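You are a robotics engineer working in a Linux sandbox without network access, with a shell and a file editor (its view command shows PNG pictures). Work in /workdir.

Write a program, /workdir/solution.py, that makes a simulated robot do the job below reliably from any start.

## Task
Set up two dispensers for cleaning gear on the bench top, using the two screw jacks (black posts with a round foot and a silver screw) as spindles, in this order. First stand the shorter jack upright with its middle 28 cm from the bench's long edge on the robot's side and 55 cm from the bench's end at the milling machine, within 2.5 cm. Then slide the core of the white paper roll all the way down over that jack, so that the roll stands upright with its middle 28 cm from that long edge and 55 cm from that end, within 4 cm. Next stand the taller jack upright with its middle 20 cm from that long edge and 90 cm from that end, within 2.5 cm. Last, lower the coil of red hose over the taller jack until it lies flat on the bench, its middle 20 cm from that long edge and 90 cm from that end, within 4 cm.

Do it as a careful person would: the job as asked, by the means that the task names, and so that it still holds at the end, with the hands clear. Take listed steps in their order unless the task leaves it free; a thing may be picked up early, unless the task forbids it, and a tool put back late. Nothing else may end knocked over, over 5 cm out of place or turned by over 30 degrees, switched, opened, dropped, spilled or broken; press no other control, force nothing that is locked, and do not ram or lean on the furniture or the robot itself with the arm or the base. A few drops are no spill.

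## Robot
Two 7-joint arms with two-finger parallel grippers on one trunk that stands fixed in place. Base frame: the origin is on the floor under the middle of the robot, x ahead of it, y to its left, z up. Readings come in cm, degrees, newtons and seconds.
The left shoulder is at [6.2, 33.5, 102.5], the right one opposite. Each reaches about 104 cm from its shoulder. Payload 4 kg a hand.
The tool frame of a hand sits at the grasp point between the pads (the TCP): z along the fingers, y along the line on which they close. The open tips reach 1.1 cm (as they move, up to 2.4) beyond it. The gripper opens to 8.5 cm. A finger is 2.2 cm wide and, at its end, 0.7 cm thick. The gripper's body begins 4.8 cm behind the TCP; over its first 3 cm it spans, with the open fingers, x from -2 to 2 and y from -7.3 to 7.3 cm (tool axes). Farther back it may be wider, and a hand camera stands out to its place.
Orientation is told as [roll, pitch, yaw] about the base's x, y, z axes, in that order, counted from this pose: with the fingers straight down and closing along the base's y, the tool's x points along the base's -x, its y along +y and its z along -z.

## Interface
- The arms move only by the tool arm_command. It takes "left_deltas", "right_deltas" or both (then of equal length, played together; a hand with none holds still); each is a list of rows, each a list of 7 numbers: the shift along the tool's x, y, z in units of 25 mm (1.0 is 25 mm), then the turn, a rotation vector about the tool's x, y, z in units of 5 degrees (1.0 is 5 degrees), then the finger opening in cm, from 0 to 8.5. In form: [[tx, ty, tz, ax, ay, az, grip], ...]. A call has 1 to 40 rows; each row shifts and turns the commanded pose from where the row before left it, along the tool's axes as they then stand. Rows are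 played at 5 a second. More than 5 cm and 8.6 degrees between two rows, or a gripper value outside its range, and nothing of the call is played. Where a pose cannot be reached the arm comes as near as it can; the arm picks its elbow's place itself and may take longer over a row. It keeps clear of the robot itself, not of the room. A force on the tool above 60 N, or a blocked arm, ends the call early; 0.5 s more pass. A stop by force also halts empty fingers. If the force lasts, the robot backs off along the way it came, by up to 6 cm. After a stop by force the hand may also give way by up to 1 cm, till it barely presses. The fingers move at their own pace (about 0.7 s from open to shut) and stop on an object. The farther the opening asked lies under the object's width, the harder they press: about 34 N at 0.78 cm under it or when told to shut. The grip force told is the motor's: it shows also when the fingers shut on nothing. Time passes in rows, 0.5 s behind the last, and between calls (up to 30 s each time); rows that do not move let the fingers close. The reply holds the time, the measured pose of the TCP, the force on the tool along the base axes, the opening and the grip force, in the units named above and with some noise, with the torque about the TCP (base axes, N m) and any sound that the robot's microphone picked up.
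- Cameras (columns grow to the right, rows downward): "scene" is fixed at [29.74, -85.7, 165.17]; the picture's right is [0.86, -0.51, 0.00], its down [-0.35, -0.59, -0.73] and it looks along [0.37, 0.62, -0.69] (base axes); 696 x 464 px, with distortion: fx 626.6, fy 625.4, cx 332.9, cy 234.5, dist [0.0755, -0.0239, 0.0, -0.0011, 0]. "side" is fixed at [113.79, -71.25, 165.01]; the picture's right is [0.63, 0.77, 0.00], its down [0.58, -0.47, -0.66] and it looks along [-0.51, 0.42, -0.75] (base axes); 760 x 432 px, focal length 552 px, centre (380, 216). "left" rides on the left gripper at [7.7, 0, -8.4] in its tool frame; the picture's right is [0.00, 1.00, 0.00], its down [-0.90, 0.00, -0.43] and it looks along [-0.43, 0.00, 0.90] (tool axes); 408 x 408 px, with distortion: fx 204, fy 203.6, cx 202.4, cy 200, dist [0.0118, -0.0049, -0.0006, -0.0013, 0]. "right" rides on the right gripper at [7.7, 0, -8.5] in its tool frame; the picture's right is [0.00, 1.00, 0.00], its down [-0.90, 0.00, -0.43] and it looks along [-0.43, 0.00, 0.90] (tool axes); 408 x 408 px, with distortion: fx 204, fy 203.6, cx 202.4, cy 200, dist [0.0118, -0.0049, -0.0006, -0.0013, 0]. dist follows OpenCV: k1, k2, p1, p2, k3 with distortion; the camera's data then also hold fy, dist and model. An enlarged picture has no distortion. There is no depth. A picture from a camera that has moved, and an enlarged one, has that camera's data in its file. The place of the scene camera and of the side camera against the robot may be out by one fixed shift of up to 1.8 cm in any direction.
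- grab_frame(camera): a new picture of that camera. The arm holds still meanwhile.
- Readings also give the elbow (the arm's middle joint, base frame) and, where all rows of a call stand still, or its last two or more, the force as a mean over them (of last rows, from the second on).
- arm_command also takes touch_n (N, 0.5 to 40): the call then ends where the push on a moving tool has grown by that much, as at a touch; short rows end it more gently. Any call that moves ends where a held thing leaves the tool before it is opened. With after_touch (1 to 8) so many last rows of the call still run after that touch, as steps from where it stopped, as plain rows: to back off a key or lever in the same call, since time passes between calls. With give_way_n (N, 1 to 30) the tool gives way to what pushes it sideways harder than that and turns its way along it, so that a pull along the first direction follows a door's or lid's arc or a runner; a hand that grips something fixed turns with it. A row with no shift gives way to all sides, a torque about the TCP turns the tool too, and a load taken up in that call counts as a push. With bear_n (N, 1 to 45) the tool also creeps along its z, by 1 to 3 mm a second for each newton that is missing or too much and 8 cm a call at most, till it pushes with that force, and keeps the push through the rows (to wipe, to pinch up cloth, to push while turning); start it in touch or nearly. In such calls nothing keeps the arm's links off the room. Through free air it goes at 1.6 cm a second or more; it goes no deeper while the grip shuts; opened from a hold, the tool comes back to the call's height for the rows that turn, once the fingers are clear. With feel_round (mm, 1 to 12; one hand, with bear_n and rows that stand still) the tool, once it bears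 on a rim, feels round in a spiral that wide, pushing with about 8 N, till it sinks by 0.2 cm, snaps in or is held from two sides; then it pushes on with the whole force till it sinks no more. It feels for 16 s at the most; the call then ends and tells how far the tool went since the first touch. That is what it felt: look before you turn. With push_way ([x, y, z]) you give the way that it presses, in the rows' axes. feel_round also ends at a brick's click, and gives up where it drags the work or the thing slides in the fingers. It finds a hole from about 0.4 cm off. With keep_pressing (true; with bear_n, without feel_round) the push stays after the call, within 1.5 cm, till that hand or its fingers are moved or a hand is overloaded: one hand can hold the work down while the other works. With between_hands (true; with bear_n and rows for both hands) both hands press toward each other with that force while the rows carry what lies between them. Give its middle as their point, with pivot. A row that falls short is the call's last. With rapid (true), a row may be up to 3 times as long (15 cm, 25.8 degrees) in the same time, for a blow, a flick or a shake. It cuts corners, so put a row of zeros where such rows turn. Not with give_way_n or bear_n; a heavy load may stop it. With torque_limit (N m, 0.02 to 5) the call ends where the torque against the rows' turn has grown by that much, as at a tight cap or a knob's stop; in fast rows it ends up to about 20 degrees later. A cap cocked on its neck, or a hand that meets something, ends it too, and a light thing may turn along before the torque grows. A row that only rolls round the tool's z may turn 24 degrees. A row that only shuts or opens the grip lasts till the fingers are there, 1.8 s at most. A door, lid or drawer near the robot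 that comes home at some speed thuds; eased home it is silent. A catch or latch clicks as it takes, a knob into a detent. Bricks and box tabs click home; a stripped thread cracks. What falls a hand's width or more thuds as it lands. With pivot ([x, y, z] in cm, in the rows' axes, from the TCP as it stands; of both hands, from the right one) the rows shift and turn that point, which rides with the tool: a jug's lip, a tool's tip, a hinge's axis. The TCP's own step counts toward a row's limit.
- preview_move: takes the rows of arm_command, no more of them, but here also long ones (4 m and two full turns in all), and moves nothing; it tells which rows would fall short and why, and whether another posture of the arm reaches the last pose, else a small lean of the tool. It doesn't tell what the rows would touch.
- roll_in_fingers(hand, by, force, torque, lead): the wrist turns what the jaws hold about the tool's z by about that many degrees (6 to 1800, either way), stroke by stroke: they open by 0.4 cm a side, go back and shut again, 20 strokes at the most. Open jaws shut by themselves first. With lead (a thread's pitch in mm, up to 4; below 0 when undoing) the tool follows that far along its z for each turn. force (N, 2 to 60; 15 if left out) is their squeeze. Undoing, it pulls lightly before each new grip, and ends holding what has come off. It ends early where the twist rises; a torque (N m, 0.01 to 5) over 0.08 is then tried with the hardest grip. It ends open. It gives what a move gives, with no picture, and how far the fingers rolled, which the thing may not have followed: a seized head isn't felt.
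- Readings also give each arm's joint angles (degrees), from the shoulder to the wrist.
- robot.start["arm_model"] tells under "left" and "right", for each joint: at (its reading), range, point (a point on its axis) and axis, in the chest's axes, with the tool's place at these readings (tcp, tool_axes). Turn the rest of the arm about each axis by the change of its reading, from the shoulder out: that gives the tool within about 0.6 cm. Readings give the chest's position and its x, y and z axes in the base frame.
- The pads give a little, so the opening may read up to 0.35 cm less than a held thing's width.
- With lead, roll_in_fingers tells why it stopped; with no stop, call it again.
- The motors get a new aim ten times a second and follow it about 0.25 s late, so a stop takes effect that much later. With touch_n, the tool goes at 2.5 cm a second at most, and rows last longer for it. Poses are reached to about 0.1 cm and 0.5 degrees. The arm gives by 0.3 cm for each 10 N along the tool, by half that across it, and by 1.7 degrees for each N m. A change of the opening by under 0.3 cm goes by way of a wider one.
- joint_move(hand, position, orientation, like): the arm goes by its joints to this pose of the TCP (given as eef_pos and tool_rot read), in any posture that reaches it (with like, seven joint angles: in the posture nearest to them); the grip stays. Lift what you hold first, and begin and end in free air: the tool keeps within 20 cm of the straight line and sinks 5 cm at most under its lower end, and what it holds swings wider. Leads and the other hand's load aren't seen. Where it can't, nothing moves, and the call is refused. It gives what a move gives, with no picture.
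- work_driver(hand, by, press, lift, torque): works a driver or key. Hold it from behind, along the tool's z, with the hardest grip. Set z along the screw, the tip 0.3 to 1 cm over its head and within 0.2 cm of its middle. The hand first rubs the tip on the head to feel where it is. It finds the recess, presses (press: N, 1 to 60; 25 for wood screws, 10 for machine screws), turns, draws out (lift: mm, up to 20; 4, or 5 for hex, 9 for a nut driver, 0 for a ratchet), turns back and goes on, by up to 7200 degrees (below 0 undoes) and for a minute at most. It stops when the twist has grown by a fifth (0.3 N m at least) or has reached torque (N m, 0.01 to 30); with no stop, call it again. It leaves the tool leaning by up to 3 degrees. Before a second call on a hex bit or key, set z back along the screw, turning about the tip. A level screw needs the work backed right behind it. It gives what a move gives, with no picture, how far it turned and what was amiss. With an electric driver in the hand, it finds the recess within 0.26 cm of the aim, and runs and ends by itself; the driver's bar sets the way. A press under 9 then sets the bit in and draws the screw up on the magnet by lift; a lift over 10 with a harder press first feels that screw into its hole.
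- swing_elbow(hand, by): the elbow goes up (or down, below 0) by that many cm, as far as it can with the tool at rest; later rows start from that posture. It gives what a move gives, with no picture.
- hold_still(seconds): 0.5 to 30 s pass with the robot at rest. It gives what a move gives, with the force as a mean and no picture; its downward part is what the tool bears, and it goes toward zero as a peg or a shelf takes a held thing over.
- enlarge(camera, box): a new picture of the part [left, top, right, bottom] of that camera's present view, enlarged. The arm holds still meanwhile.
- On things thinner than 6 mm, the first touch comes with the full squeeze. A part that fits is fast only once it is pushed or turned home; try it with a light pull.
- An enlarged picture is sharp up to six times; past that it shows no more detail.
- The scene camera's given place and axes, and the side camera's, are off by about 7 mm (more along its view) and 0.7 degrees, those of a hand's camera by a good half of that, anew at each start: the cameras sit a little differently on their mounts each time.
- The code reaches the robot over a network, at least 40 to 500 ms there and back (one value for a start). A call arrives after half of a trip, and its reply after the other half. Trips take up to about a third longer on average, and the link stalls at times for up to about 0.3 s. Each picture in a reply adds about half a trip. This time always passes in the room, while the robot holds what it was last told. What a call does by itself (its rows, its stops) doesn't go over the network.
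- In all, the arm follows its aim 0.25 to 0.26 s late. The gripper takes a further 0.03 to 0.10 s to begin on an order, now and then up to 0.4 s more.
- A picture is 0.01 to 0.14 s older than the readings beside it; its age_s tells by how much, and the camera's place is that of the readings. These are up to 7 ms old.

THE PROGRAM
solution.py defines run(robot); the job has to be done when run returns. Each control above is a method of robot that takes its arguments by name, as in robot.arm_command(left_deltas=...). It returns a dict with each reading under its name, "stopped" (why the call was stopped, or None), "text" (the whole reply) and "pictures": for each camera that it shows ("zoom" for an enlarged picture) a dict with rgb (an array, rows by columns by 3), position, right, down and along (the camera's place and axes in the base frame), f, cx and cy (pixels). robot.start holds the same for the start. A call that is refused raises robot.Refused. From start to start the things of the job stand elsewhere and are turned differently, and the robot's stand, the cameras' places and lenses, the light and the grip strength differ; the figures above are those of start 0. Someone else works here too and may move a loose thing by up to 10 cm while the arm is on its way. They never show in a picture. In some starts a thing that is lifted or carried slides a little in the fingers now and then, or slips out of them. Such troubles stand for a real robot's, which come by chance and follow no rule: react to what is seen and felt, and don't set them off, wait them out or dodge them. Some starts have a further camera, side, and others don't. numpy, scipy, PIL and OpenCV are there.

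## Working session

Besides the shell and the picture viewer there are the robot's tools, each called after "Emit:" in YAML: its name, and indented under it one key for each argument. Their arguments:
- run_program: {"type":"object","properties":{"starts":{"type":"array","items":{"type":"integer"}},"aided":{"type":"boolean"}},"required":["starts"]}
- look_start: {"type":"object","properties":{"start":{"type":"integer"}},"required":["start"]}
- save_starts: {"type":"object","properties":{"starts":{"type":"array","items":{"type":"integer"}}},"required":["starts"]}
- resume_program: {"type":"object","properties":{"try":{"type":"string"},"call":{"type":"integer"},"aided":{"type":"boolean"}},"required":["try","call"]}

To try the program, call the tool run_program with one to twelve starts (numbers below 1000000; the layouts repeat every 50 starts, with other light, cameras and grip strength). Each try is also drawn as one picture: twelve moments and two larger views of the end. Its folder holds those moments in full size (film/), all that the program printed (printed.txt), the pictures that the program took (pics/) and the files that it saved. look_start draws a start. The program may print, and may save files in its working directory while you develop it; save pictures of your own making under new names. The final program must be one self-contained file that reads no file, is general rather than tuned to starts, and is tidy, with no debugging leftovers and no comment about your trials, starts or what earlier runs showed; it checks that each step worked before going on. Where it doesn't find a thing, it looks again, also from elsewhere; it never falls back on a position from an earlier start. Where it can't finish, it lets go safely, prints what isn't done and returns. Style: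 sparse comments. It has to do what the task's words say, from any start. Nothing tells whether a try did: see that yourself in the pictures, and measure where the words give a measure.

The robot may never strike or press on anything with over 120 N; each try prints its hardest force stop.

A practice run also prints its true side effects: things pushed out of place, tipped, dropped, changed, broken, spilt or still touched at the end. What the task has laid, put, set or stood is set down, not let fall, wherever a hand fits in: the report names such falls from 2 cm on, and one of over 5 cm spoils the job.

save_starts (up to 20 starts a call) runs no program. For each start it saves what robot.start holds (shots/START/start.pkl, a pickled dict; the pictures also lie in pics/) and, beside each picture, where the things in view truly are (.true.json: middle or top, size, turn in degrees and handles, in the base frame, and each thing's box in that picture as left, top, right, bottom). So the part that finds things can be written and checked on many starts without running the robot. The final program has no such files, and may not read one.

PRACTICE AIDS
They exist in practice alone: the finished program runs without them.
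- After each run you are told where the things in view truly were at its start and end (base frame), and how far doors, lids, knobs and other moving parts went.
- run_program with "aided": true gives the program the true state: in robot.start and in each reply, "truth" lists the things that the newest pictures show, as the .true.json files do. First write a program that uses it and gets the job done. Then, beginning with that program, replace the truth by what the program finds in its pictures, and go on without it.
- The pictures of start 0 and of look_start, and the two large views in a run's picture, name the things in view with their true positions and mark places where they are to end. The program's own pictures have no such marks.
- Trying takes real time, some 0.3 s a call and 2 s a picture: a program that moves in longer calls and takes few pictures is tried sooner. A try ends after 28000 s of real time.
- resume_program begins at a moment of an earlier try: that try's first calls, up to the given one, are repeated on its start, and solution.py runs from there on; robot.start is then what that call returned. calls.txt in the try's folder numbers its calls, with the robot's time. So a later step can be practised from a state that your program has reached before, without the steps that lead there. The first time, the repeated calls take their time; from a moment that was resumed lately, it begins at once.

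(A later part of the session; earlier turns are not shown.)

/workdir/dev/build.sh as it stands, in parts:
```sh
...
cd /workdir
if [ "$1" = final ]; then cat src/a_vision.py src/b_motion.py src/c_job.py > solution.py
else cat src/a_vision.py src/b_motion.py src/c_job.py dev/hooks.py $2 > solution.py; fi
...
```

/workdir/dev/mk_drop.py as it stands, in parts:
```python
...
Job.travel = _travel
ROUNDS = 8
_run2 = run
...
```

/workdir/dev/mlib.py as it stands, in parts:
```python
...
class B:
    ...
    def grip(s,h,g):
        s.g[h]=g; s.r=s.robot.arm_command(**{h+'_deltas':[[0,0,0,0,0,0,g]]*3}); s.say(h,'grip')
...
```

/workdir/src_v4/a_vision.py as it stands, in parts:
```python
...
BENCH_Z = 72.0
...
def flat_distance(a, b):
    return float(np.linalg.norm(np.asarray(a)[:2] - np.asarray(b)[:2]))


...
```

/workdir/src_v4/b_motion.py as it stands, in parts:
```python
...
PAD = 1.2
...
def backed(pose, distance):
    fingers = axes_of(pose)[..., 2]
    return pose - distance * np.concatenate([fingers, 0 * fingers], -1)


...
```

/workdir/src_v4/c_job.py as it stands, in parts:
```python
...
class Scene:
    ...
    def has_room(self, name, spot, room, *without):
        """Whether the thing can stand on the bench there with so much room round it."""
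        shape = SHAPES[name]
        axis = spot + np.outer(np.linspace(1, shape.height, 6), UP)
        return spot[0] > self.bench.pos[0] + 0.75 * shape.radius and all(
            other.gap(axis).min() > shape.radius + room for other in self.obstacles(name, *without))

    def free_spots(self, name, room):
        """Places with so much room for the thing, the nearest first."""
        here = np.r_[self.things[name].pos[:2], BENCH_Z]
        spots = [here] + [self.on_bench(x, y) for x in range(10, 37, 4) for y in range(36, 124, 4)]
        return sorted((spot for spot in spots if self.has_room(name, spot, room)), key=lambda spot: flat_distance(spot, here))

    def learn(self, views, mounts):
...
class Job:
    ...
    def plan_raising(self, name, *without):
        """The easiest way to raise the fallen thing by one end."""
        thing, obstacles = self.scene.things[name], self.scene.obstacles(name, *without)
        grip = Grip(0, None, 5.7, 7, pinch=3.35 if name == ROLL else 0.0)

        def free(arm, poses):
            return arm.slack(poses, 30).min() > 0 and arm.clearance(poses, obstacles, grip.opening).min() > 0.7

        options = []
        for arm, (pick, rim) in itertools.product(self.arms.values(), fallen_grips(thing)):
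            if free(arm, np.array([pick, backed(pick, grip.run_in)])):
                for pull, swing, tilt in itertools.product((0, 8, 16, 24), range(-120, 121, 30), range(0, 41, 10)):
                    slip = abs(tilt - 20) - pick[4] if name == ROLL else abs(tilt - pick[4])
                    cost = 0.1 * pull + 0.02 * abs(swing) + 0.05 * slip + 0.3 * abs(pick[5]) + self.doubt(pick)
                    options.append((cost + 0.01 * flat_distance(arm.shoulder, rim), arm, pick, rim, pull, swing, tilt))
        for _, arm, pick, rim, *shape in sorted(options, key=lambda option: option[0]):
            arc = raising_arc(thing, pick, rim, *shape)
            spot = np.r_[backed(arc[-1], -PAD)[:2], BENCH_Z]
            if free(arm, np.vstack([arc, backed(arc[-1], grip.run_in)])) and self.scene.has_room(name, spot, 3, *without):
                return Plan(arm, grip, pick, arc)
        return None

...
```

View /workdir/runs/027_start147/film.png

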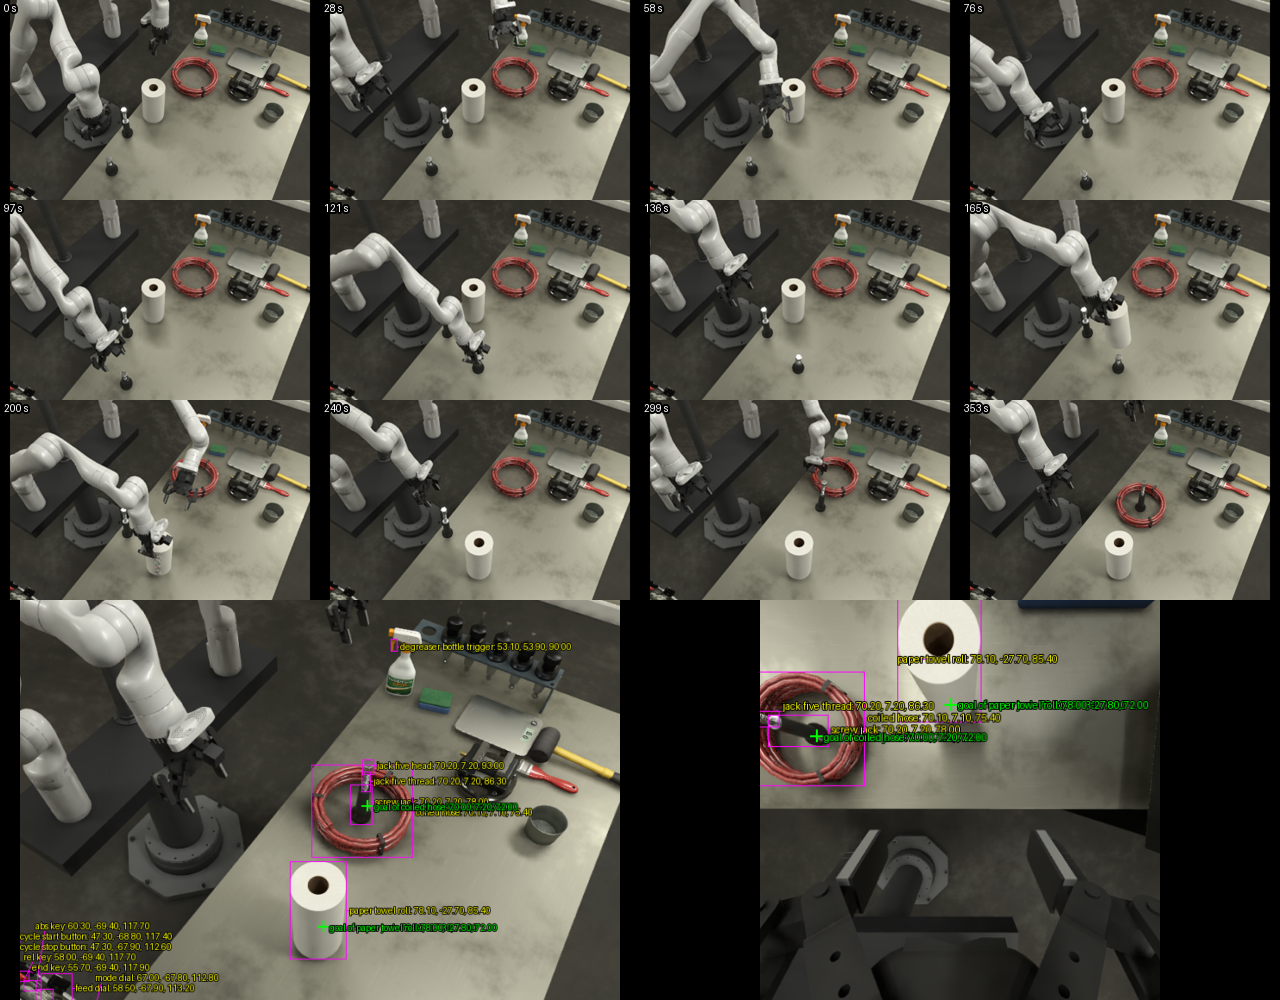

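```bash
cd /workdir; python3 - <<'E'
p='src/c_job.py'; s=open(p).read()
s=s.replace("""        return sorted((spot for spot in spots if self.has_room(name, spot, room)), key=lambda spot: flat_distance(spot, here))
""","""        spots.sort(key=lambda spot: flat_distance(spot, here))
        return [spot for spot in spots if self.has_room(name, spot, room)]
""")
s=s.replace("""            spot = np.r_[backed(arc[-1], -PAD)[:2], BENCH_Z]
            if free(arm, np.vstack([arc, backed(arc[-1], grip.run_in)])) and self.scene.has_room(name, spot, 3, *without):
""","""            route = np.vstack([arc, backed(arc[-1], grip.run_in)])
            spot = np.r_[backed(arc[-1], -PAD)[:2], BENCH_Z]
            if free(arm, route) and self.scene.has_room(name, spot, 3, *without):
""")
open(p,'w').write(s)
E
python3 dev/mk_drop.py 6:h:0:7 11:h:0:11.5 13:h:-3:16; sed -i 's/^ROUNDS = 8/ROUNDS = 9/' dev/x_drop.py; dev/build.sh dev dev/x_drop.py
```

```text
1393 solution.py
```

Emit:
run_program:
  starts: [6,11,13]
  aided: true

```text
start 6: the program ran to its end; ended at 460 s after 245 calls; force stops 0; side effects: none; picture: runs/028_start6/film.png
truly, at the start (base frame, cm): screw jack middle [71.3, -20.4, 75.6], turned 123.0 degrees; steel bench top top [76.5, 5.0, 72.0], turned 180.0 degrees; paper towel roll middle [66.8, 5.9, 83.5], turned 51.0 degrees; screw jack middle [54.0, -7.1, 78.0], turned 150.0 degrees; coiled hose middle [62.8, 33.5, 75.4], turned -15.0 degrees; jack five head middle [54.0, -7.1, 93.0], turned to -0.0 degrees (shut 0.0, open 3600.0); jack five thread middle [54.0, -7.1, 86.3], slid to -0.0 (shut 0.0, open 2.0); jack three head middle [71.3, -20.4, 84.0], turned to -0.0 degrees (shut 0.0, open 3600.0); jack three thread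 middle [71.3, -20.4, 79.3], slid to -0.0 (shut 0.0, open 2.0); degreaser bottle trigger middle [53.1, 58.9, 90.0], turned to -0.0 degrees (shut 0.0, open 20.0); degreaser bottle middle [56.0, 60.0, 83.2], turned 20.0 degrees; vice two front jaw middle [89.0, 39.9, 80.5], slid to 0.61 (shut 0.0, open 1.2); sponge middle [69.0, 61.0, 73.6]; vice two screw middle [92.7, 39.9, 79.9], turned to 885.0 degrees (shut 0.0, open 1800.0)
truly, at the end (base frame, cm): screw jack middle [78.1, -22.9, 75.6], turned 109.0 degrees; steel bench top top [76.5, 5.0, 72.0], turned 180.0 degrees; paper towel roll middle [78.5, -22.7, 85.5], turned 25.0 degrees; screw jack middle [69.8, 12.7, 78.0], turned 174.0 degrees; coiled hose middle [69.5, 13.0, 75.4], turned 46.0 degrees; jack five head middle [69.8, 12.7, 93.0], turned to 0.4 degrees (shut 0.0, open 3600.0); feed dial middle [58.5, -62.9, 113.2], turned to 30.0 degrees (shut -90.0, open 90.0); jack five thread middle [69.8, 12.7, 86.3], slid to 0.0 (shut 0.0, open 2.0); cycle stop button middle [47.3, -62.9, 112.6], slid to -0.0 (shut 0.0, open 0.4); emergency stop button middle [47.5, -62.7, 122.9], slid to 0.0 (shut 0.0, open 0.8); cycle start button middle [47.3, -63.8, 117.4], slid to -0.0 (shut 0.0, open 0.4); mode dial middle [67.0, -62.8, 112.8], turned to 60.0 degrees (shut -60.0, open 60.0); hold key middle [55.6, -65.0, 120.8], slid to -0.0 (shut 0.0, open 0.2); a lock key middle [55.3, -65.6, 123.7], slid to -0.0 (shut 0.0, open 0.2); c lock key middle [53.0, -65.6, 123.7], slid to -0.0 (shut 0.0, open 0.2); z lock key middle [59.9, -65.5, 123.4], slid to -0.0 (shut 0.0, open 0.2)
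truly, parts that move: jack five head turns from 0 (shut) to 3600 (open) degrees: -0 at the start, -0 to 0.4 on the way, 0.4 at the end; jack five thread slides from 0 (shut) to 20 (open) mm: -0 at the start, -0 to -0 on the way, 0 at the end; jack three head turns from 0 (shut) to 3600 (open) degrees: -0 at the start, -0 to 0.1 on the way, 0.1 at the end; jack three thread slides from 0 (shut) to 20 (open) mm: -0 at the start, -0 to -0 on the way, 0 at the end; degreaser bottle trigger turns from 0 (shut) to 20 (open) degrees: -0 at the start, -0 to -0 on the way, -0 at the end; vice two front jaw slides from 0 (shut) to 12 (open) mm: 6.1 at the start, 6.1 to 6.1 on the way, 6.1 at the end; vice two screw turns from 0 (shut) to 1800 (open) degrees: 885 at the start, 885 to 885 on the way, 885 at the end; feed dial turns from -90 (shut) to 90 (open) degrees: 30 at the start, 30 to 30 on the way, 30 at the end

start 11: the program ran to its end; ended at 551 s after 292 calls; force stops 0; side effects: none; picture: runs/028_start11/film.png
truly, at the start (base frame, cm): screw jack middle [67.5, -43.2, 75.6], turned -88.0 degrees; steel bench top top [76.5, 5.0, 72.0], turned 180.0 degrees; paper towel roll middle [79.4, -5.2, 83.5], turned 53.0 degrees; screw jack middle [58.2, -12.4, 78.0], turned -175.0 degrees; coiled hose middle [63.7, 36.2, 75.4], turned -3.0 degrees; jack five head middle [58.2, -12.4, 93.0], turned to -0.0 degrees (shut 0.0, open 3600.0); jack five thread middle [58.2, -12.4, 86.3], slid to -0.0 (shut 0.0, open 2.0); jack three head middle [67.5, -43.2, 84.0], turned to -0.0 degrees (shut 0.0, open 3600.0); cycle stop button middle [47.3, -62.9, 112.6], slid to -0.0 (shut 0.0, open 0.4); jack three thread middle [67.5, -43.2, 79.3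], slid to -0.0 (shut 0.0, open 2.0); feed dial middle [58.5, -62.9, 113.2], turned to 30.0 degrees (shut -90.0, open 90.0); cycle start button middle [47.3, -63.8, 117.4], slid to -0.0 (shut 0.0, open 0.4); emergency stop button middle [47.5, -62.7, 122.9], slid to 0.0 (shut 0.0, open 0.8); end key middle [55.7, -64.4, 117.9], slid to -0.0 (shut 0.0, open 0.2); rel key middle [58.0, -64.4, 117.7], slid to -0.0 (shut 0.0, open 0.2); count zero key middle [53.3, -65.0, 120.8], slid to -0.0 (shut 0.0, open 0.2)
truly, at the end (base frame, cm): screw jack middle [78.0, -22.9, 75.6], turned -71.0 degrees; steel bench top top [76.5, 5.0, 72.0], turned 180.0 degrees; paper towel roll middle [77.7, -22.2, 85.4], turned 52.0 degrees; screw jack middle [70.5, 12.1, 78.0], turned -165.0 degrees; coiled hose middle [68.4, 39.3, 84.7], turned 84.0 degrees; jack three head middle [78.0, -22.9, 84.0], turned to 0.2 degrees (shut 0.0, open 3600.0); jack three thread middle [78.0, -22.9, 79.3], slid to 0.0 (shut 0.0, open 2.0); degreaser bottle trigger middle [53.1, 58.9, 90.0], turned to -0.0 degrees (shut 0.0, open 20.0); program eighteen key middle [70.3, -62.7, 102.2], slid to -0.0 (shut 0.0, open 0.2); program fifteen key middle [70.3, -62.7, 104.5], slid to -0.0 (shut 0.0, open 0.2); feed dial middle [58.5, -62.9, 113.2], turned to 30.0 degrees (shut -90.0, open 90.0); program twelve key middle [70.3, -62.8, 106.8], slid to -0.0 (shut 0.0, open 0.2); mode dial middle [67.0, -62.8, 112.8], turned to 60.0 degrees (shut -60.0, open 60.0); program seventeen key middle [72.3, -62.7, 102.2], slid to -0.0 (shut 0.0, open 0.2); program fourteen key middle [72.3, -62.7, 104.5], slid to -0.0 (shut 0.0, open 0.2); program eleven key middle [72.3, -62.8, 106.8], slid to -0.0 (shut 0.0, open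 0.2)
truly, parts that move: jack five head turns from 0 (shut) to 3600 (open) degrees: -0 at the start, -0 to 0.6 on the way, 0.3 at the end; jack five thread slides from 0 (shut) to 20 (open) mm: -0 at the start, -0 to -0 on the way, 0 at the end; jack three head turns from 0 (shut) to 3600 (open) degrees: -0 at the start, -0 to 0.2 on the way, 0.2 at the end; cycle stop button slides from 0 (shut) to 4 (open) mm: -0 at the start, -0 to -0 on the way, -0 at the end; jack three thread slides from 0 (shut) to 20 (open) mm: -0 at the start, -0 to -0 on the way, 0 at the end; feed dial turns from -90 (shut) to 90 (open) degrees: 30 at the start, 30 to 30 on the way, 30 at the end; cycle start button slides from 0 (shut) to 4 (open) mm: -0 at the start, -0 to -0 on the way, -0 at the end; emergency stop button slides from 0 (shut) to 8 (open) mm: 0 at the start, 0 to 0 on the way, 0 at the end
Not done: the hose coil isn't in its place.

start 13: the program ran to its end; ended at 513 s after 273 calls; force stops 0; side effects: none; picture: runs/028_start13/film.png
truly, at the start (base frame, cm): screw jack middle [62.7, -30.8, 75.6], turned 115.0 degrees; steel bench top top [76.5, 5.0, 72.0], turned -180.0 degrees; paper towel roll middle [68.7, -0.1, 83.5], turned -116.0 degrees; screw jack middle [53.5, -4.0, 78.0], turned -174.0 degrees; coiled hose middle [65.1, 29.7, 75.4], turned 91.0 degrees; jack five head middle [53.5, -4.0, 93.0], turned to -0.0 degrees (shut 0.0, open 3600.0); jack five thread middle [53.5, -4.0, 86.3], slid to -0.0 (shut 0.0, open 2.0); jack three head middle [62.7, -30.8, 84.0], turned to -0.0 degrees (shut 0.0, open 3600.0); jack three thread middle [62.7, -30.8, 79.3], slid to -0.0 (shut 0.0, open 2.0); degreaser bottle trigger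 middle [53.1, 59.0, 90.0], turned to -0.0 degrees (shut 0.0, open 20.0)
truly, at the end (base frame, cm): screw jack middle [77.8, -22.6, 75.6], turned 121.0 degrees; steel bench top top [76.5, 5.0, 72.0], turned -180.0 degrees; paper towel roll middle [77.8, -21.9, 85.4], turned -134.0 degrees; screw jack middle [69.8, 12.2, 78.0], turned -178.0 degrees; coiled hose middle [72.1, 12.7, 75.4], turned 127.0 degrees; jack five head middle [69.8, 12.2, 93.0], turned to 0.3 degrees (shut 0.0, open 3600.0); jack five thread middle [69.8, 12.2, 86.3], slid to 0.0 (shut 0.0, open 2.0); jack three head middle [77.8, -22.6, 84.0], turned to -0.0 degrees (shut 0.0, open 3600.0); program nine key middle [78.2, -62.7, 102.2], slid to -0.0 (shut 0.0, open 0.2); degreaser bottle trigger middle [53.1, 59.0, 90.0], turned to -0.0 degrees (shut 0.0, open 20.0); jack three thread middle [77.8, -22.6, 79.3], slid to -0.0 (shut 0.0, open 2.0); program eight key middle [80.2, -62.7, 102.2], slid to -0.0 (shut 0.0, open 0.2); program seven key middle [82.3, -62.7, 102.2], slid to -0.0 (shut 0.0, open 0.2)
truly, parts that move: jack five head turns from 0 (shut) to 3600 (open) degrees: -0 at the start, -0 to 0.3 on the way, 0.3 at the end; jack five thread slides from 0 (shut) to 20 (open) mm: -0 at the start, -0 to -0 on the way, 0 at the end; jack three head turns from 0 (shut) to 3600 (open) degrees: -0 at the start, -0 to 0.1 on the way, -0 at the end; jack three thread slides from 0 (shut) to 20 (open) mm: -0 at the start, -0 to -0 on the way, -0 at the end; degreaser bottle trigger turns from 0 (shut) to 20 (open) degrees: -0 at the start, -0 to -0 on the way, -0 at the end; program nine key slides from 0 (shut) to 2 (open) mm: -0 at the start, -0 to -0 on the way, -0 at the end; program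 eight key slides from 0 (shut) to 2 (open) mm: -0 at the start, -0 to -0 on the way, -0 at the end; program seven key slides from 0 (shut) to 2 (open) mm: -0 at the start, -0 to -0 on the way, -0 at the end
```

```bash
cd /workdir && dev/build.sh final && wc -l solution.py && python -m pyflakes solution.py; cat dev/build.sh; sed -n 1,420p solution.py
```

```text
1275 solution.py
1275 solution.py
#!/bin/bash
cd /workdir
if [ "$1" = final ]; then cat src/a_vision.py src/b_motion.py src/c_job.py > solution.py
else cat src/a_vision.py src/b_motion.py src/c_job.py dev/hooks.py $2 > solution.py; fi
python3 -m pyflakes solution.py 2>/dev/null | grep -v redefinition; python3 -c "import ast;ast.parse(open('solution.py').read())"; wc -l solution.py
"""Sets up two dispensers: a paper roll on the short screw jack, a hose coil on the tall one.

Lengths are in cm and angles in degrees, in the base frame, unless named otherwise.
"""
import copy
import itertools
from collections import namedtuple

import cv2
import numpy as np
from scipy import ndimage
from scipy.spatial.transform import Rotation

BENCH_Z = 72.0
UP = np.array([0.0, 0.0, 1.0])


def unit(v):
    v = np.asarray(v, float)
    return v / np.maximum(np.linalg.norm(v, axis=-1, keepdims=True), 1e-9)


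def turn(rotvec):
    return Rotation.from_rotvec(rotvec, degrees=True).as_matrix()


def heading(azimuth):
    return turn(azimuth * UP)[:, 0]


def azimuth_of(v):
    return float(np.degrees(np.arctan2(v[1], v[0])))


def flat_distance(a, b):
    return float(np.linalg.norm(np.asarray(a)[:2] - np.asarray(b)[:2]))


# ---------------------------------------------------------------- shapes

# How the colour changes across an outline, going outward.
BRIGHTER = np.full(3, 1 / 3)
DARKER = -BRIGHTER
LESS_RED = np.array([-1.0, 0.5, 0.5])
ANY_CHANGE = np.zeros(3)


class Lathe:
    """A solid of revolution about its z axis.

    skin: (height, radius) corners of the part whose outline is looked for.
    rings: (bottom, top, inner radius, outer radius) pieces that fill the whole solid.
    """

    def __init__(self, skin, rings, tint=ANY_CHANGE, spacing=1.0, bore=None, rough=0.03):
        self.skin = np.array(skin, float)
        self.rings = np.array(rings, float)
        self.tint, self.spacing, self.bore, self.rough = tint, spacing, bore, rough
        self.height = self.rings[:, 1].max()
        self.radius = self.rings[:, 3].max()

    def gap(self, points):
        r = np.hypot(points[..., 0], points[..., 1])[..., None]
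        h = points[..., 2:]
        bottom, top, inner, outer = self.rings.T
        dr = np.maximum(r - outer, np.where(inner > 0, inner - r, -np.inf))
        dh = np.maximum(bottom - h, h - top)
        outside = np.hypot(np.maximum(dr, 0), np.maximum(dh, 0))
        return (outside + np.minimum(np.maximum(dr, dh), 0)).min(-1)

    def surface(self):
        """Points spread over the outer wall."""
        return np.array([(r * np.cos(phi), r * np.sin(phi), h) for bottom, top, _, r in self.rings
                         for h in np.linspace(bottom, top, int((top - bottom) / 4) + 2)
                         for phi in np.linspace(0, 2 * np.pi, int(2 * r) + 2, endpoint=False)])

    def outline(self, eye):
        """Rows of point, tangent, outward direction and tint of the outline seen from eye."""
        far, bearing = np.hypot(eye[0], eye[1]), np.arctan2(eye[1], eye[0])
        steps = np.diff(self.skin, axis=0)
        normals = unit(np.c_[-steps[:, 1], steps[:, 0]])
        rows = []

        def add(h, r, phi, normal, slope, tint):
            h, r, phi = np.broadcast_arrays(h, r, phi + bearing)
            out = np.c_[np.cos(phi), np.sin(phi), 0 * phi]
            along = np.cross(UP, out) if slope is None else slope[0] * UP + slope[1] * out
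            rows.append(np.c_[out * r[:, None] + np.outer(h, UP), along,
                              normal[0] * UP + normal[1] * out, np.tile(tint, (len(h), 1))])

        def circle(r, spacing):
            return np.linspace(0, 2 * np.pi, int(2 * np.pi * r / spacing), endpoint=False)

        for i, ((h, r), step, normal) in enumerate(zip(self.skin, steps, normals)):
            if abs(normal[1]) > 0.05:
                cos = (r - normal[0] / normal[1] * (eye[2] - h)) / max(far, 1e-6)
                count = max(1, int(np.hypot(*step) / self.spacing))
                share = (np.arange(count) + 0.5) / count
                for side in (-1, 1) if abs(cos) < 0.98 else ():
                    add(h + share * step[0], r + share * step[1], side * np.arccos(cos),
                        normal, unit(step), self.tint)
            before = normals[i - 1]
            if i and before[0] * normal[1] - before[1] * normal[0] < 0:
                phi = circle(r, self.spacing)
                facing = [n[1] * (far * np.cos(phi) - r) + n[0] * (eye[2] - h) for n in (before, normal)]
                add(h, r, phi[facing[0] * facing[1] < 0], unit(before + normal), None, self.tint)
        for h, side in ((0, -1), (self.height, 1)) if self.bore else ():
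            if side * (eye[2] - h) > 0.2 * far:
                add(h, self.bore, circle(self.bore, 0.4), (0, -1), None, DARKER)
        return np.vstack([np.zeros((0, 12)), *rows]).reshape(-1, 4, 3)


class BenchTop:
    """The bench's near corner at the mill: x runs along that end, y along the long edge."""

    BEVEL = 0.45
    rough = 0.1

    @classmethod
    def outline(cls, eye):
        rows = []
        if eye[0] > 0:
            rows += [[(cls.BEVEL, y, 0), (0, 1, 0), (-1, 0, 0), DARKER] for y in np.arange(20, 135, 2.0)]
        # From a steep view the mill's control panel hides the end.
        if eye[2] < 0.85 * eye[1]:
            rows += [[(x, cls.BEVEL, 0), (1, 0, 0), (0, -1, 0), BRIGHTER] for x in np.arange(10, 52, 1.0)]
        return np.array(rows, float).reshape(-1, 4, 3)


def jack_shape(post, height):
    skin = [(0, 0), (0, 2.77), (1.3, 2.72), (2.65, 1.62), (post, 1.46)]
    rings = [(0, 1.4, 0, 2.8), (1.4, 2.1, 0, 2.1), (0, post, 0, 1.55),
             (post, height, 0, 0.8), (height - 2, height, 0, 1.35)]
    return Lathe(skin, rings, BRIGHTER, 0.7)


SHORT, TALL, ROLL, HOSE = "short jack", "tall jack", "paper roll", "hose coil"
SHORT_POST = 7.15
SHAPES = {
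    SHORT: jack_shape(SHORT_POST, 13.0),
    TALL: jack_shape(12.1, 22.0),
    ROLL: Lathe([(0, 0), (0, 5.57), (23, 5.57), (23, 0)], [(0, 23, 2.03, 5.6)], ANY_CHANGE, 1.0, bore=2.02),
    HOSE: Lathe([(0, 11.5), (0, 12.2), (0.6, 12.75), (6.2, 12.8), (6.8, 12.3), (6.8, 10.8), (6.2, 10.2),
                 (0.6, 10.35), (0, 10.9), (0, 11.5)], [(0.2, 6.7, 10.3, 12.7)], LESS_RED, 1.5, rough=0.3),
}
UPPER_POST = Lathe([(8.2, 1.52), (11.8, 1.46)], SHAPES[TALL].rings, BRIGHTER, 0.4)

# Expected error of x, y, z, the turns about x, y, z and the squash; zero keeps one fixed.
STANDING = (3, 3, 0, 0, 0, 0, 0)
LYING = (3, 3, 0, 0, 0, 15, 0)
PROPPED = (3, 3, 1.5, 3, 3, 0, 0)
PINCHED = (1, 1, 1, 4, 4, 0, 0.1)
MOUNT_ERROR = np.array([0.35, 0.35, 0.7, 0.3, 0.3, 0.3])


class Thing:
    """A shape with the middle of its foot at pos, its axes being the columns of rot."""

    def __init__(self, shape, pos, rot=None, freedom=STANDING):
        self.shape = shape
        self.pos = np.array(pos, float)
        self.rot = np.eye(3) if rot is None else rot
        self.freedom = np.array(freedom, float)
        self.pinch = np.zeros(3)
        self.squash = 0.0

    @property
    def axis(self):
        return self.rot[:, 2]

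    @property
    def top(self):
        return self.pos + self.shape.height * self.axis

    @property
    def middle(self):
        return (self.pos + self.top) / 2

    @property
    def lean(self):
        return float(np.degrees(np.arccos(np.clip(self.axis[2], -1, 1))))

    def shifted(self, change):
        other = copy.copy(self)
        other.pos = self.pos + change[:3]
        other.rot = turn(change[3:6]) @ self.rot
        other.squash = self.squash + change[6]
        return other

    def put_at(self, place):
        return self.shifted(np.r_[np.asarray(place)[:2] - self.middle[:2], np.zeros(5)])

    @property
    def matrix(self):
        """The axes as seen: a pinched roll is flattened along the pinch."""
        return (np.eye(3) - self.squash * np.outer(self.pinch, self.pinch)) @ self.rot

    def gap(self, points):
        return self.shape.gap((points - self.pos) @ self.rot)

    def covers(self, points):
        return self.shape.gap((points - self.pos) @ np.linalg.inv(self.matrix).T) < -0.1


def standing(shape, place):
    return Thing(shape, (*place[:2], BENCH_Z))


def lying(shape, azimuth):
    """The shape on its side, resting on the rims of its two ends, its top toward the azimuth."""
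    slope = np.degrees(np.arctan2(shape.radius - shape.rings[-1, 3], shape.height))
    return Thing(shape, (0, 0, BENCH_Z + shape.radius), turn(azimuth * UP) @ turn([0, 90 + slope, 0]), LYING)


# ---------------------------------------------------------------- pictures

class View:
    """A picture of a hand camera; mount is that camera's measured error, shared by its pictures."""

    def __init__(self, picture, mount, opening):
        self.image = cv2.GaussianBlur(picture["rgb"].astype(np.float32), (0, 0), 0.6)
        u, _, vt = np.linalg.svd(np.array([picture[k] for k in ("right", "down", "along")], float).T)
        self.axes = u @ vt
        self.place = np.array(picture["position"], float)
        self.focal = np.array([picture["f"], picture.get("fy", picture["f"])], float)
        self.centre = np.array([picture["cx"], picture["cy"]]) - 0.5
        self.dist = picture.get("dist", np.zeros(5))
        self.mount, self.opening = mount, opening
        self.white = np.percentile(self.image.mean(-1), 70)

    @property
    def eye(self):
        return self.place + self.axes @ self.mount[:3]

    def local(self, points, change=0.0):
        mount = self.mount + change
        return (points - (self.place + self.axes @ mount[:3])) @ (self.axes @ turn(mount[3:]))

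    def locate(self, points, change=0.0):
        """The points' pixels, and whether these are in the picture and clear of the hand's own fingers."""
        p = self.local(points, change)
        x, y = (np.clip(p[..., i] / np.maximum(p[..., 2], 1e-3), -1.5, 1.5) for i in (0, 1))
        k1, k2, p1, p2, k3 = self.dist
        r2 = x * x + y * y
        radial = 1 + r2 * (k1 + r2 * (k2 + r2 * k3))
        u = (x * radial + 2 * p1 * x * y + p2 * (r2 + 2 * x * x)) * self.focal[0] + self.centre[0]
        v = (y * radial + 2 * p2 * x * y + p1 * (r2 + 2 * y * y)) * self.focal[1] + self.centre[1]
        aside, half = np.abs(x) / np.maximum(0.43 + 0.9 * y, 0.1), self.opening / 2
        hidden = (y > 0.6) | ((y > 0.08) & (aside > (half - 0.4) / 8.8) & (aside < (half + 1 + 3 * y) / 6.6))
        inside = (u > 3) & (u < self.image.shape[1] - 4) & (v > 3) & (v < self.image.shape[0] - 4)
        return np.stack([u, v], -1), (p[..., 2] > 3) & inside & ~hidden

    def project(self, points, change=0.0):
        return self.locate(points, change)[0]

    def colours(self, px):
        flat = px.reshape(-1, px.shape[-2], 2).astype(np.float32)
        out = cv2.remap(self.image, flat, None, cv2.INTER_LINEAR, borderMode=cv2.BORDER_REPLICATE)
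        return out.reshape(px.shape[:-1] + (3,))


def contrast(inner, outer, tints):
    """The colour change of the expected kind, against the local brightness."""
    change = outer - inner
    signed = (change * tints).sum(-1)
    return np.where(tints.any(-1), signed, np.linalg.norm(change, axis=-1) / np.sqrt(3))


class Trace:
    """The part of a thing's outline that one view should show."""

    def __init__(self, thing, view, others=(), clip=True):
        matrix, origin = thing.matrix, thing.pos
        rows = thing.shape.outline(np.linalg.solve(matrix, view.eye - origin))
        points = rows[:, 0] @ matrix.T + origin
        keep = view.locate(points)[1] if clip else np.ones(len(points), bool)
        sight = unit(view.eye - points)[:, None] * np.geomspace(0.6, 45, 36)[:, None]
        for other in (thing, *others):
            if isinstance(other.shape, Lathe):
                keep &= ~other.covers(points[:, None] + sight).any(1)
        if isinstance(thing.shape, Lathe) and not thing.shape.bore:
            # An outline doesn't show against the thing's own colour.
            keep &= ~thing.covers((points + 0.2 * rows[:, 2] @ matrix.T)[:, None] - sight).any(1)
        rows, self.points = rows[keep], points[keep]
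        self.local, self.tints, self.view = rows[:, 0], rows[:, 3], view
        self.px = view.project(self.points)
        along, out = (view.project(self.points + 0.01 * rows[:, i] @ matrix.T) - self.px for i in (1, 2))
        normals = unit(along[:, ::-1] * [1, -1])
        self.normals = normals * np.where((normals * out).sum(1) < 0, -1, 1)[:, None]
        self.scale = view.focal[0] / np.maximum(view.local(self.points)[:, 2], 3)

    def find_edges(self, reach):
        """Per point, the offset in pixels of the best edge within reach, and whether there is one."""
        width = np.maximum(reach * self.scale, 2.0)[:, None]
        half = int(min(width.max(), 60)) + 2
        offsets = np.arange(-half, half + 1.0)
        line = self.px[:, None] + offsets[:, None] * self.normals[:, None]
        sideways = (self.normals[:, ::-1] * [1, -1])[:, None]
        colours = sum(self.view.colours(line + k * sideways) for k in (-1.2, 0, 1.2)) / 3
        strength = contrast(colours[:, :-2], colours[:, 2:], self.tints[:, None])
        before, here, after = strength[:, :-2], strength[:, 1:-1], strength[:, 2:]
        offsets = offsets[2:-2]
        peak = (here >= before) & (here > after) & (np.abs(offsets) <= width)
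        best = np.argmax(peak * here * np.exp(-(offsets / width) ** 2), axis=1)
        pick = np.arange(len(best)), best
        bend = np.minimum(before[pick] - 2 * here[pick] + after[pick], -1e-6)
        found = peak[pick] & (here[pick] > 2.5 + 0.035 * colours[:, half].mean(-1))
        return offsets[best] + np.clip(0.5 * (before[pick] - after[pick]) / bend, -0.5, 0.5), found

    def misfit(self, thing, edges, change=0.0):
        px = self.view.project(self.local @ thing.matrix.T + thing.pos, change)
        return ((px - self.px) * self.normals).sum(1) - edges


def fit(things, views, others=(), reaches=(1.5, 1.0, 0.6, 0.35, 0.25), mounts=(), mount_error=MOUNT_ERROR):
    """Moves the things, and the given camera mounts, until the outlines lie on the pictures' edges."""
    spread = np.concatenate([t.freedom for t in things] + [mount_error] * len(mounts))
    total = np.zeros(len(spread))
    for reach in reaches:
        groups = []
        for i, thing in enumerate(things):
            for view in views:
                trace = Trace(thing, view, [t for t in (*things, *others) if t is not thing])
                if len(trace.px) < 4:
                    continue
                edges, found = trace.find_edges(reach)
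                jacobian = np.zeros((len(edges), len(spread)))
                for k in np.flatnonzero(thing.freedom):
                    jacobian[:, 7 * i + k] = trace.misfit(thing.shifted(1e-3 * np.eye(7)[k]), 0) / 1e-3
                for m, mount in enumerate(mounts):
                    for k in range(6) if mount is view.mount else ():
                        column = 7 * len(things) + 6 * m + k
                        jacobian[:, column] = trace.misfit(thing, 0, 1e-3 * np.eye(6)[k]) / 1e-3
                noise = np.hypot(0.6, thing.shape.rough * trace.scale)
                limit = np.maximum(0.3 * reach * trace.scale, noise)
                groups.append(np.c_[jacobian * spread, edges, noise, limit][found])
        if not groups:
            return
        rows = np.vstack(groups)
        jacobian, (edges, noise, limit) = rows[:, :-3], rows[:, -3:].T
        step = np.zeros(len(spread))
        for softness in (4, 2, 1, 1, 1, 1):
            weight = 1 / (1 + ((jacobian @ step - edges) / (softness * limit)) ** 2) ** 2 / noise ** 2
            normal = jacobian.T @ (jacobian * weight[:, None]) + np.eye(len(spread))
            step = np.linalg.solve(normal, jacobian.T @ (weight * edges) - total)
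        total += step
        step *= spread
        for i, thing in enumerate(things):
            vars(thing).update(vars(thing.shifted(step[7 * i:7 * i + 7])))
        for mount, change in zip(mounts, step[7 * len(things):].reshape(-1, 6)):
            mount += change


def support(thing, views, others=()):
    """The share of the thing's outline that the pictures bear out."""
    hits, count = 0, 6
    slack = 0.12 + 1.2 * thing.shape.rough
    for view in views:
        trace = Trace(thing, view, others)
        if len(trace.px):
            edges, found = trace.find_edges(2.5 * slack)
            hits += np.sum(found & (np.abs(edges) < np.maximum(slack * trace.scale, 1.0)))
            count += len(edges)
    return hits / count


def tallness(jack, views, others=()):
    """How much it looks as if the black post went on to the taller jack's height."""
    post = Thing(UPPER_POST, jack.pos, jack.rot)
    shades = [np.ones(2)]
    for view in views:
        trace = Trace(post, view, others)
        if len(trace.px):
            inside = trace.px - 0.45 * trace.scale[:, None] * trace.normals
            shades.append(view.colours(inside).mean(-1) / view.white)
    return support(post, views, others) - np.concatenate(shades).clip(0, 1).mean()


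def likeness(thing, views, shifts, band):
    """Per view, the summed outline contrast and the count of points seen, for the thing at each shift."""
    sums = np.zeros((2, len(views), len(shifts)))
    for i, view in enumerate(views):
        trace = Trace(thing, view, clip=False)
        px, seen = view.locate(trace.points + shifts[:, None])
        if not seen.any():
            continue
        across = trace.normals * np.maximum(band * trace.scale, 1.5)[:, None]
        inner, outer = view.colours(px - across), view.colours(px + across)
        level = 0.2 * (inner + outer).mean(-1) + 8
        score = np.tanh(contrast(inner, outer, trace.tints) / level)
        if not trace.tints.any(-1).all():
            # Paper is bright and even, whatever lies behind it.
            bright = inner.mean(-1) / view.white
            score = np.where(trace.tints.any(-1), 2 * score, score * np.clip(3 * bright - 1.8, -1, 1))
        sums[:, i] = (score * seen).sum(1), seen.sum(1)
    return sums


def candidates(models, views, low, high, count):
    """The likeliest places, between the corners low and high, for a thing posed like one of the models."""
    step = models[0].shape.spacing
    size = int(round(10 / step))
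    cell = np.stack(np.meshgrid(*[(np.arange(size) - (size - 1) / 2) * step] * 2, [0], indexing="ij"), -1)
    xs, ys = (np.arange(low[i], high[i], size * step) + size * step / 2 for i in (0, 1))
    scores = []
    for model in models:
        maps = np.block([[likeness(model.put_at((x, y)), views, cell.reshape(-1, 3), max(0.6, 0.7 * step))
                          .reshape(2, -1, size, size) for y in ys] for x in xs])
        scores.append(sum(ndimage.maximum_filter(m, 3) + m for m in maps[0]) / 2 / (maps[1].sum(0) + 25))
    scores = np.array(scores)
    peaks = sorted(np.argwhere(scores == ndimage.maximum_filter(scores, (3, 7, 7))), key=lambda p: -scores[tuple(p)])
    return [models[peak[0]].put_at(low[:2] + (peak[1:] + 0.5) * step) for peak in peaks[:count]]


def find_bench(views):
    """The bench's corner: first the long edge, then in each view the nearest line that passes for its end."""
    bench = Thing(BenchTop, (52, -80, BENCH_Z), freedom=(3, 3, 0, 0, 0, 3, 0))
    offsets = np.arange(-22, 22, 0.25)
    def profiles(axis):
python3.13: No module named pyflakes
```

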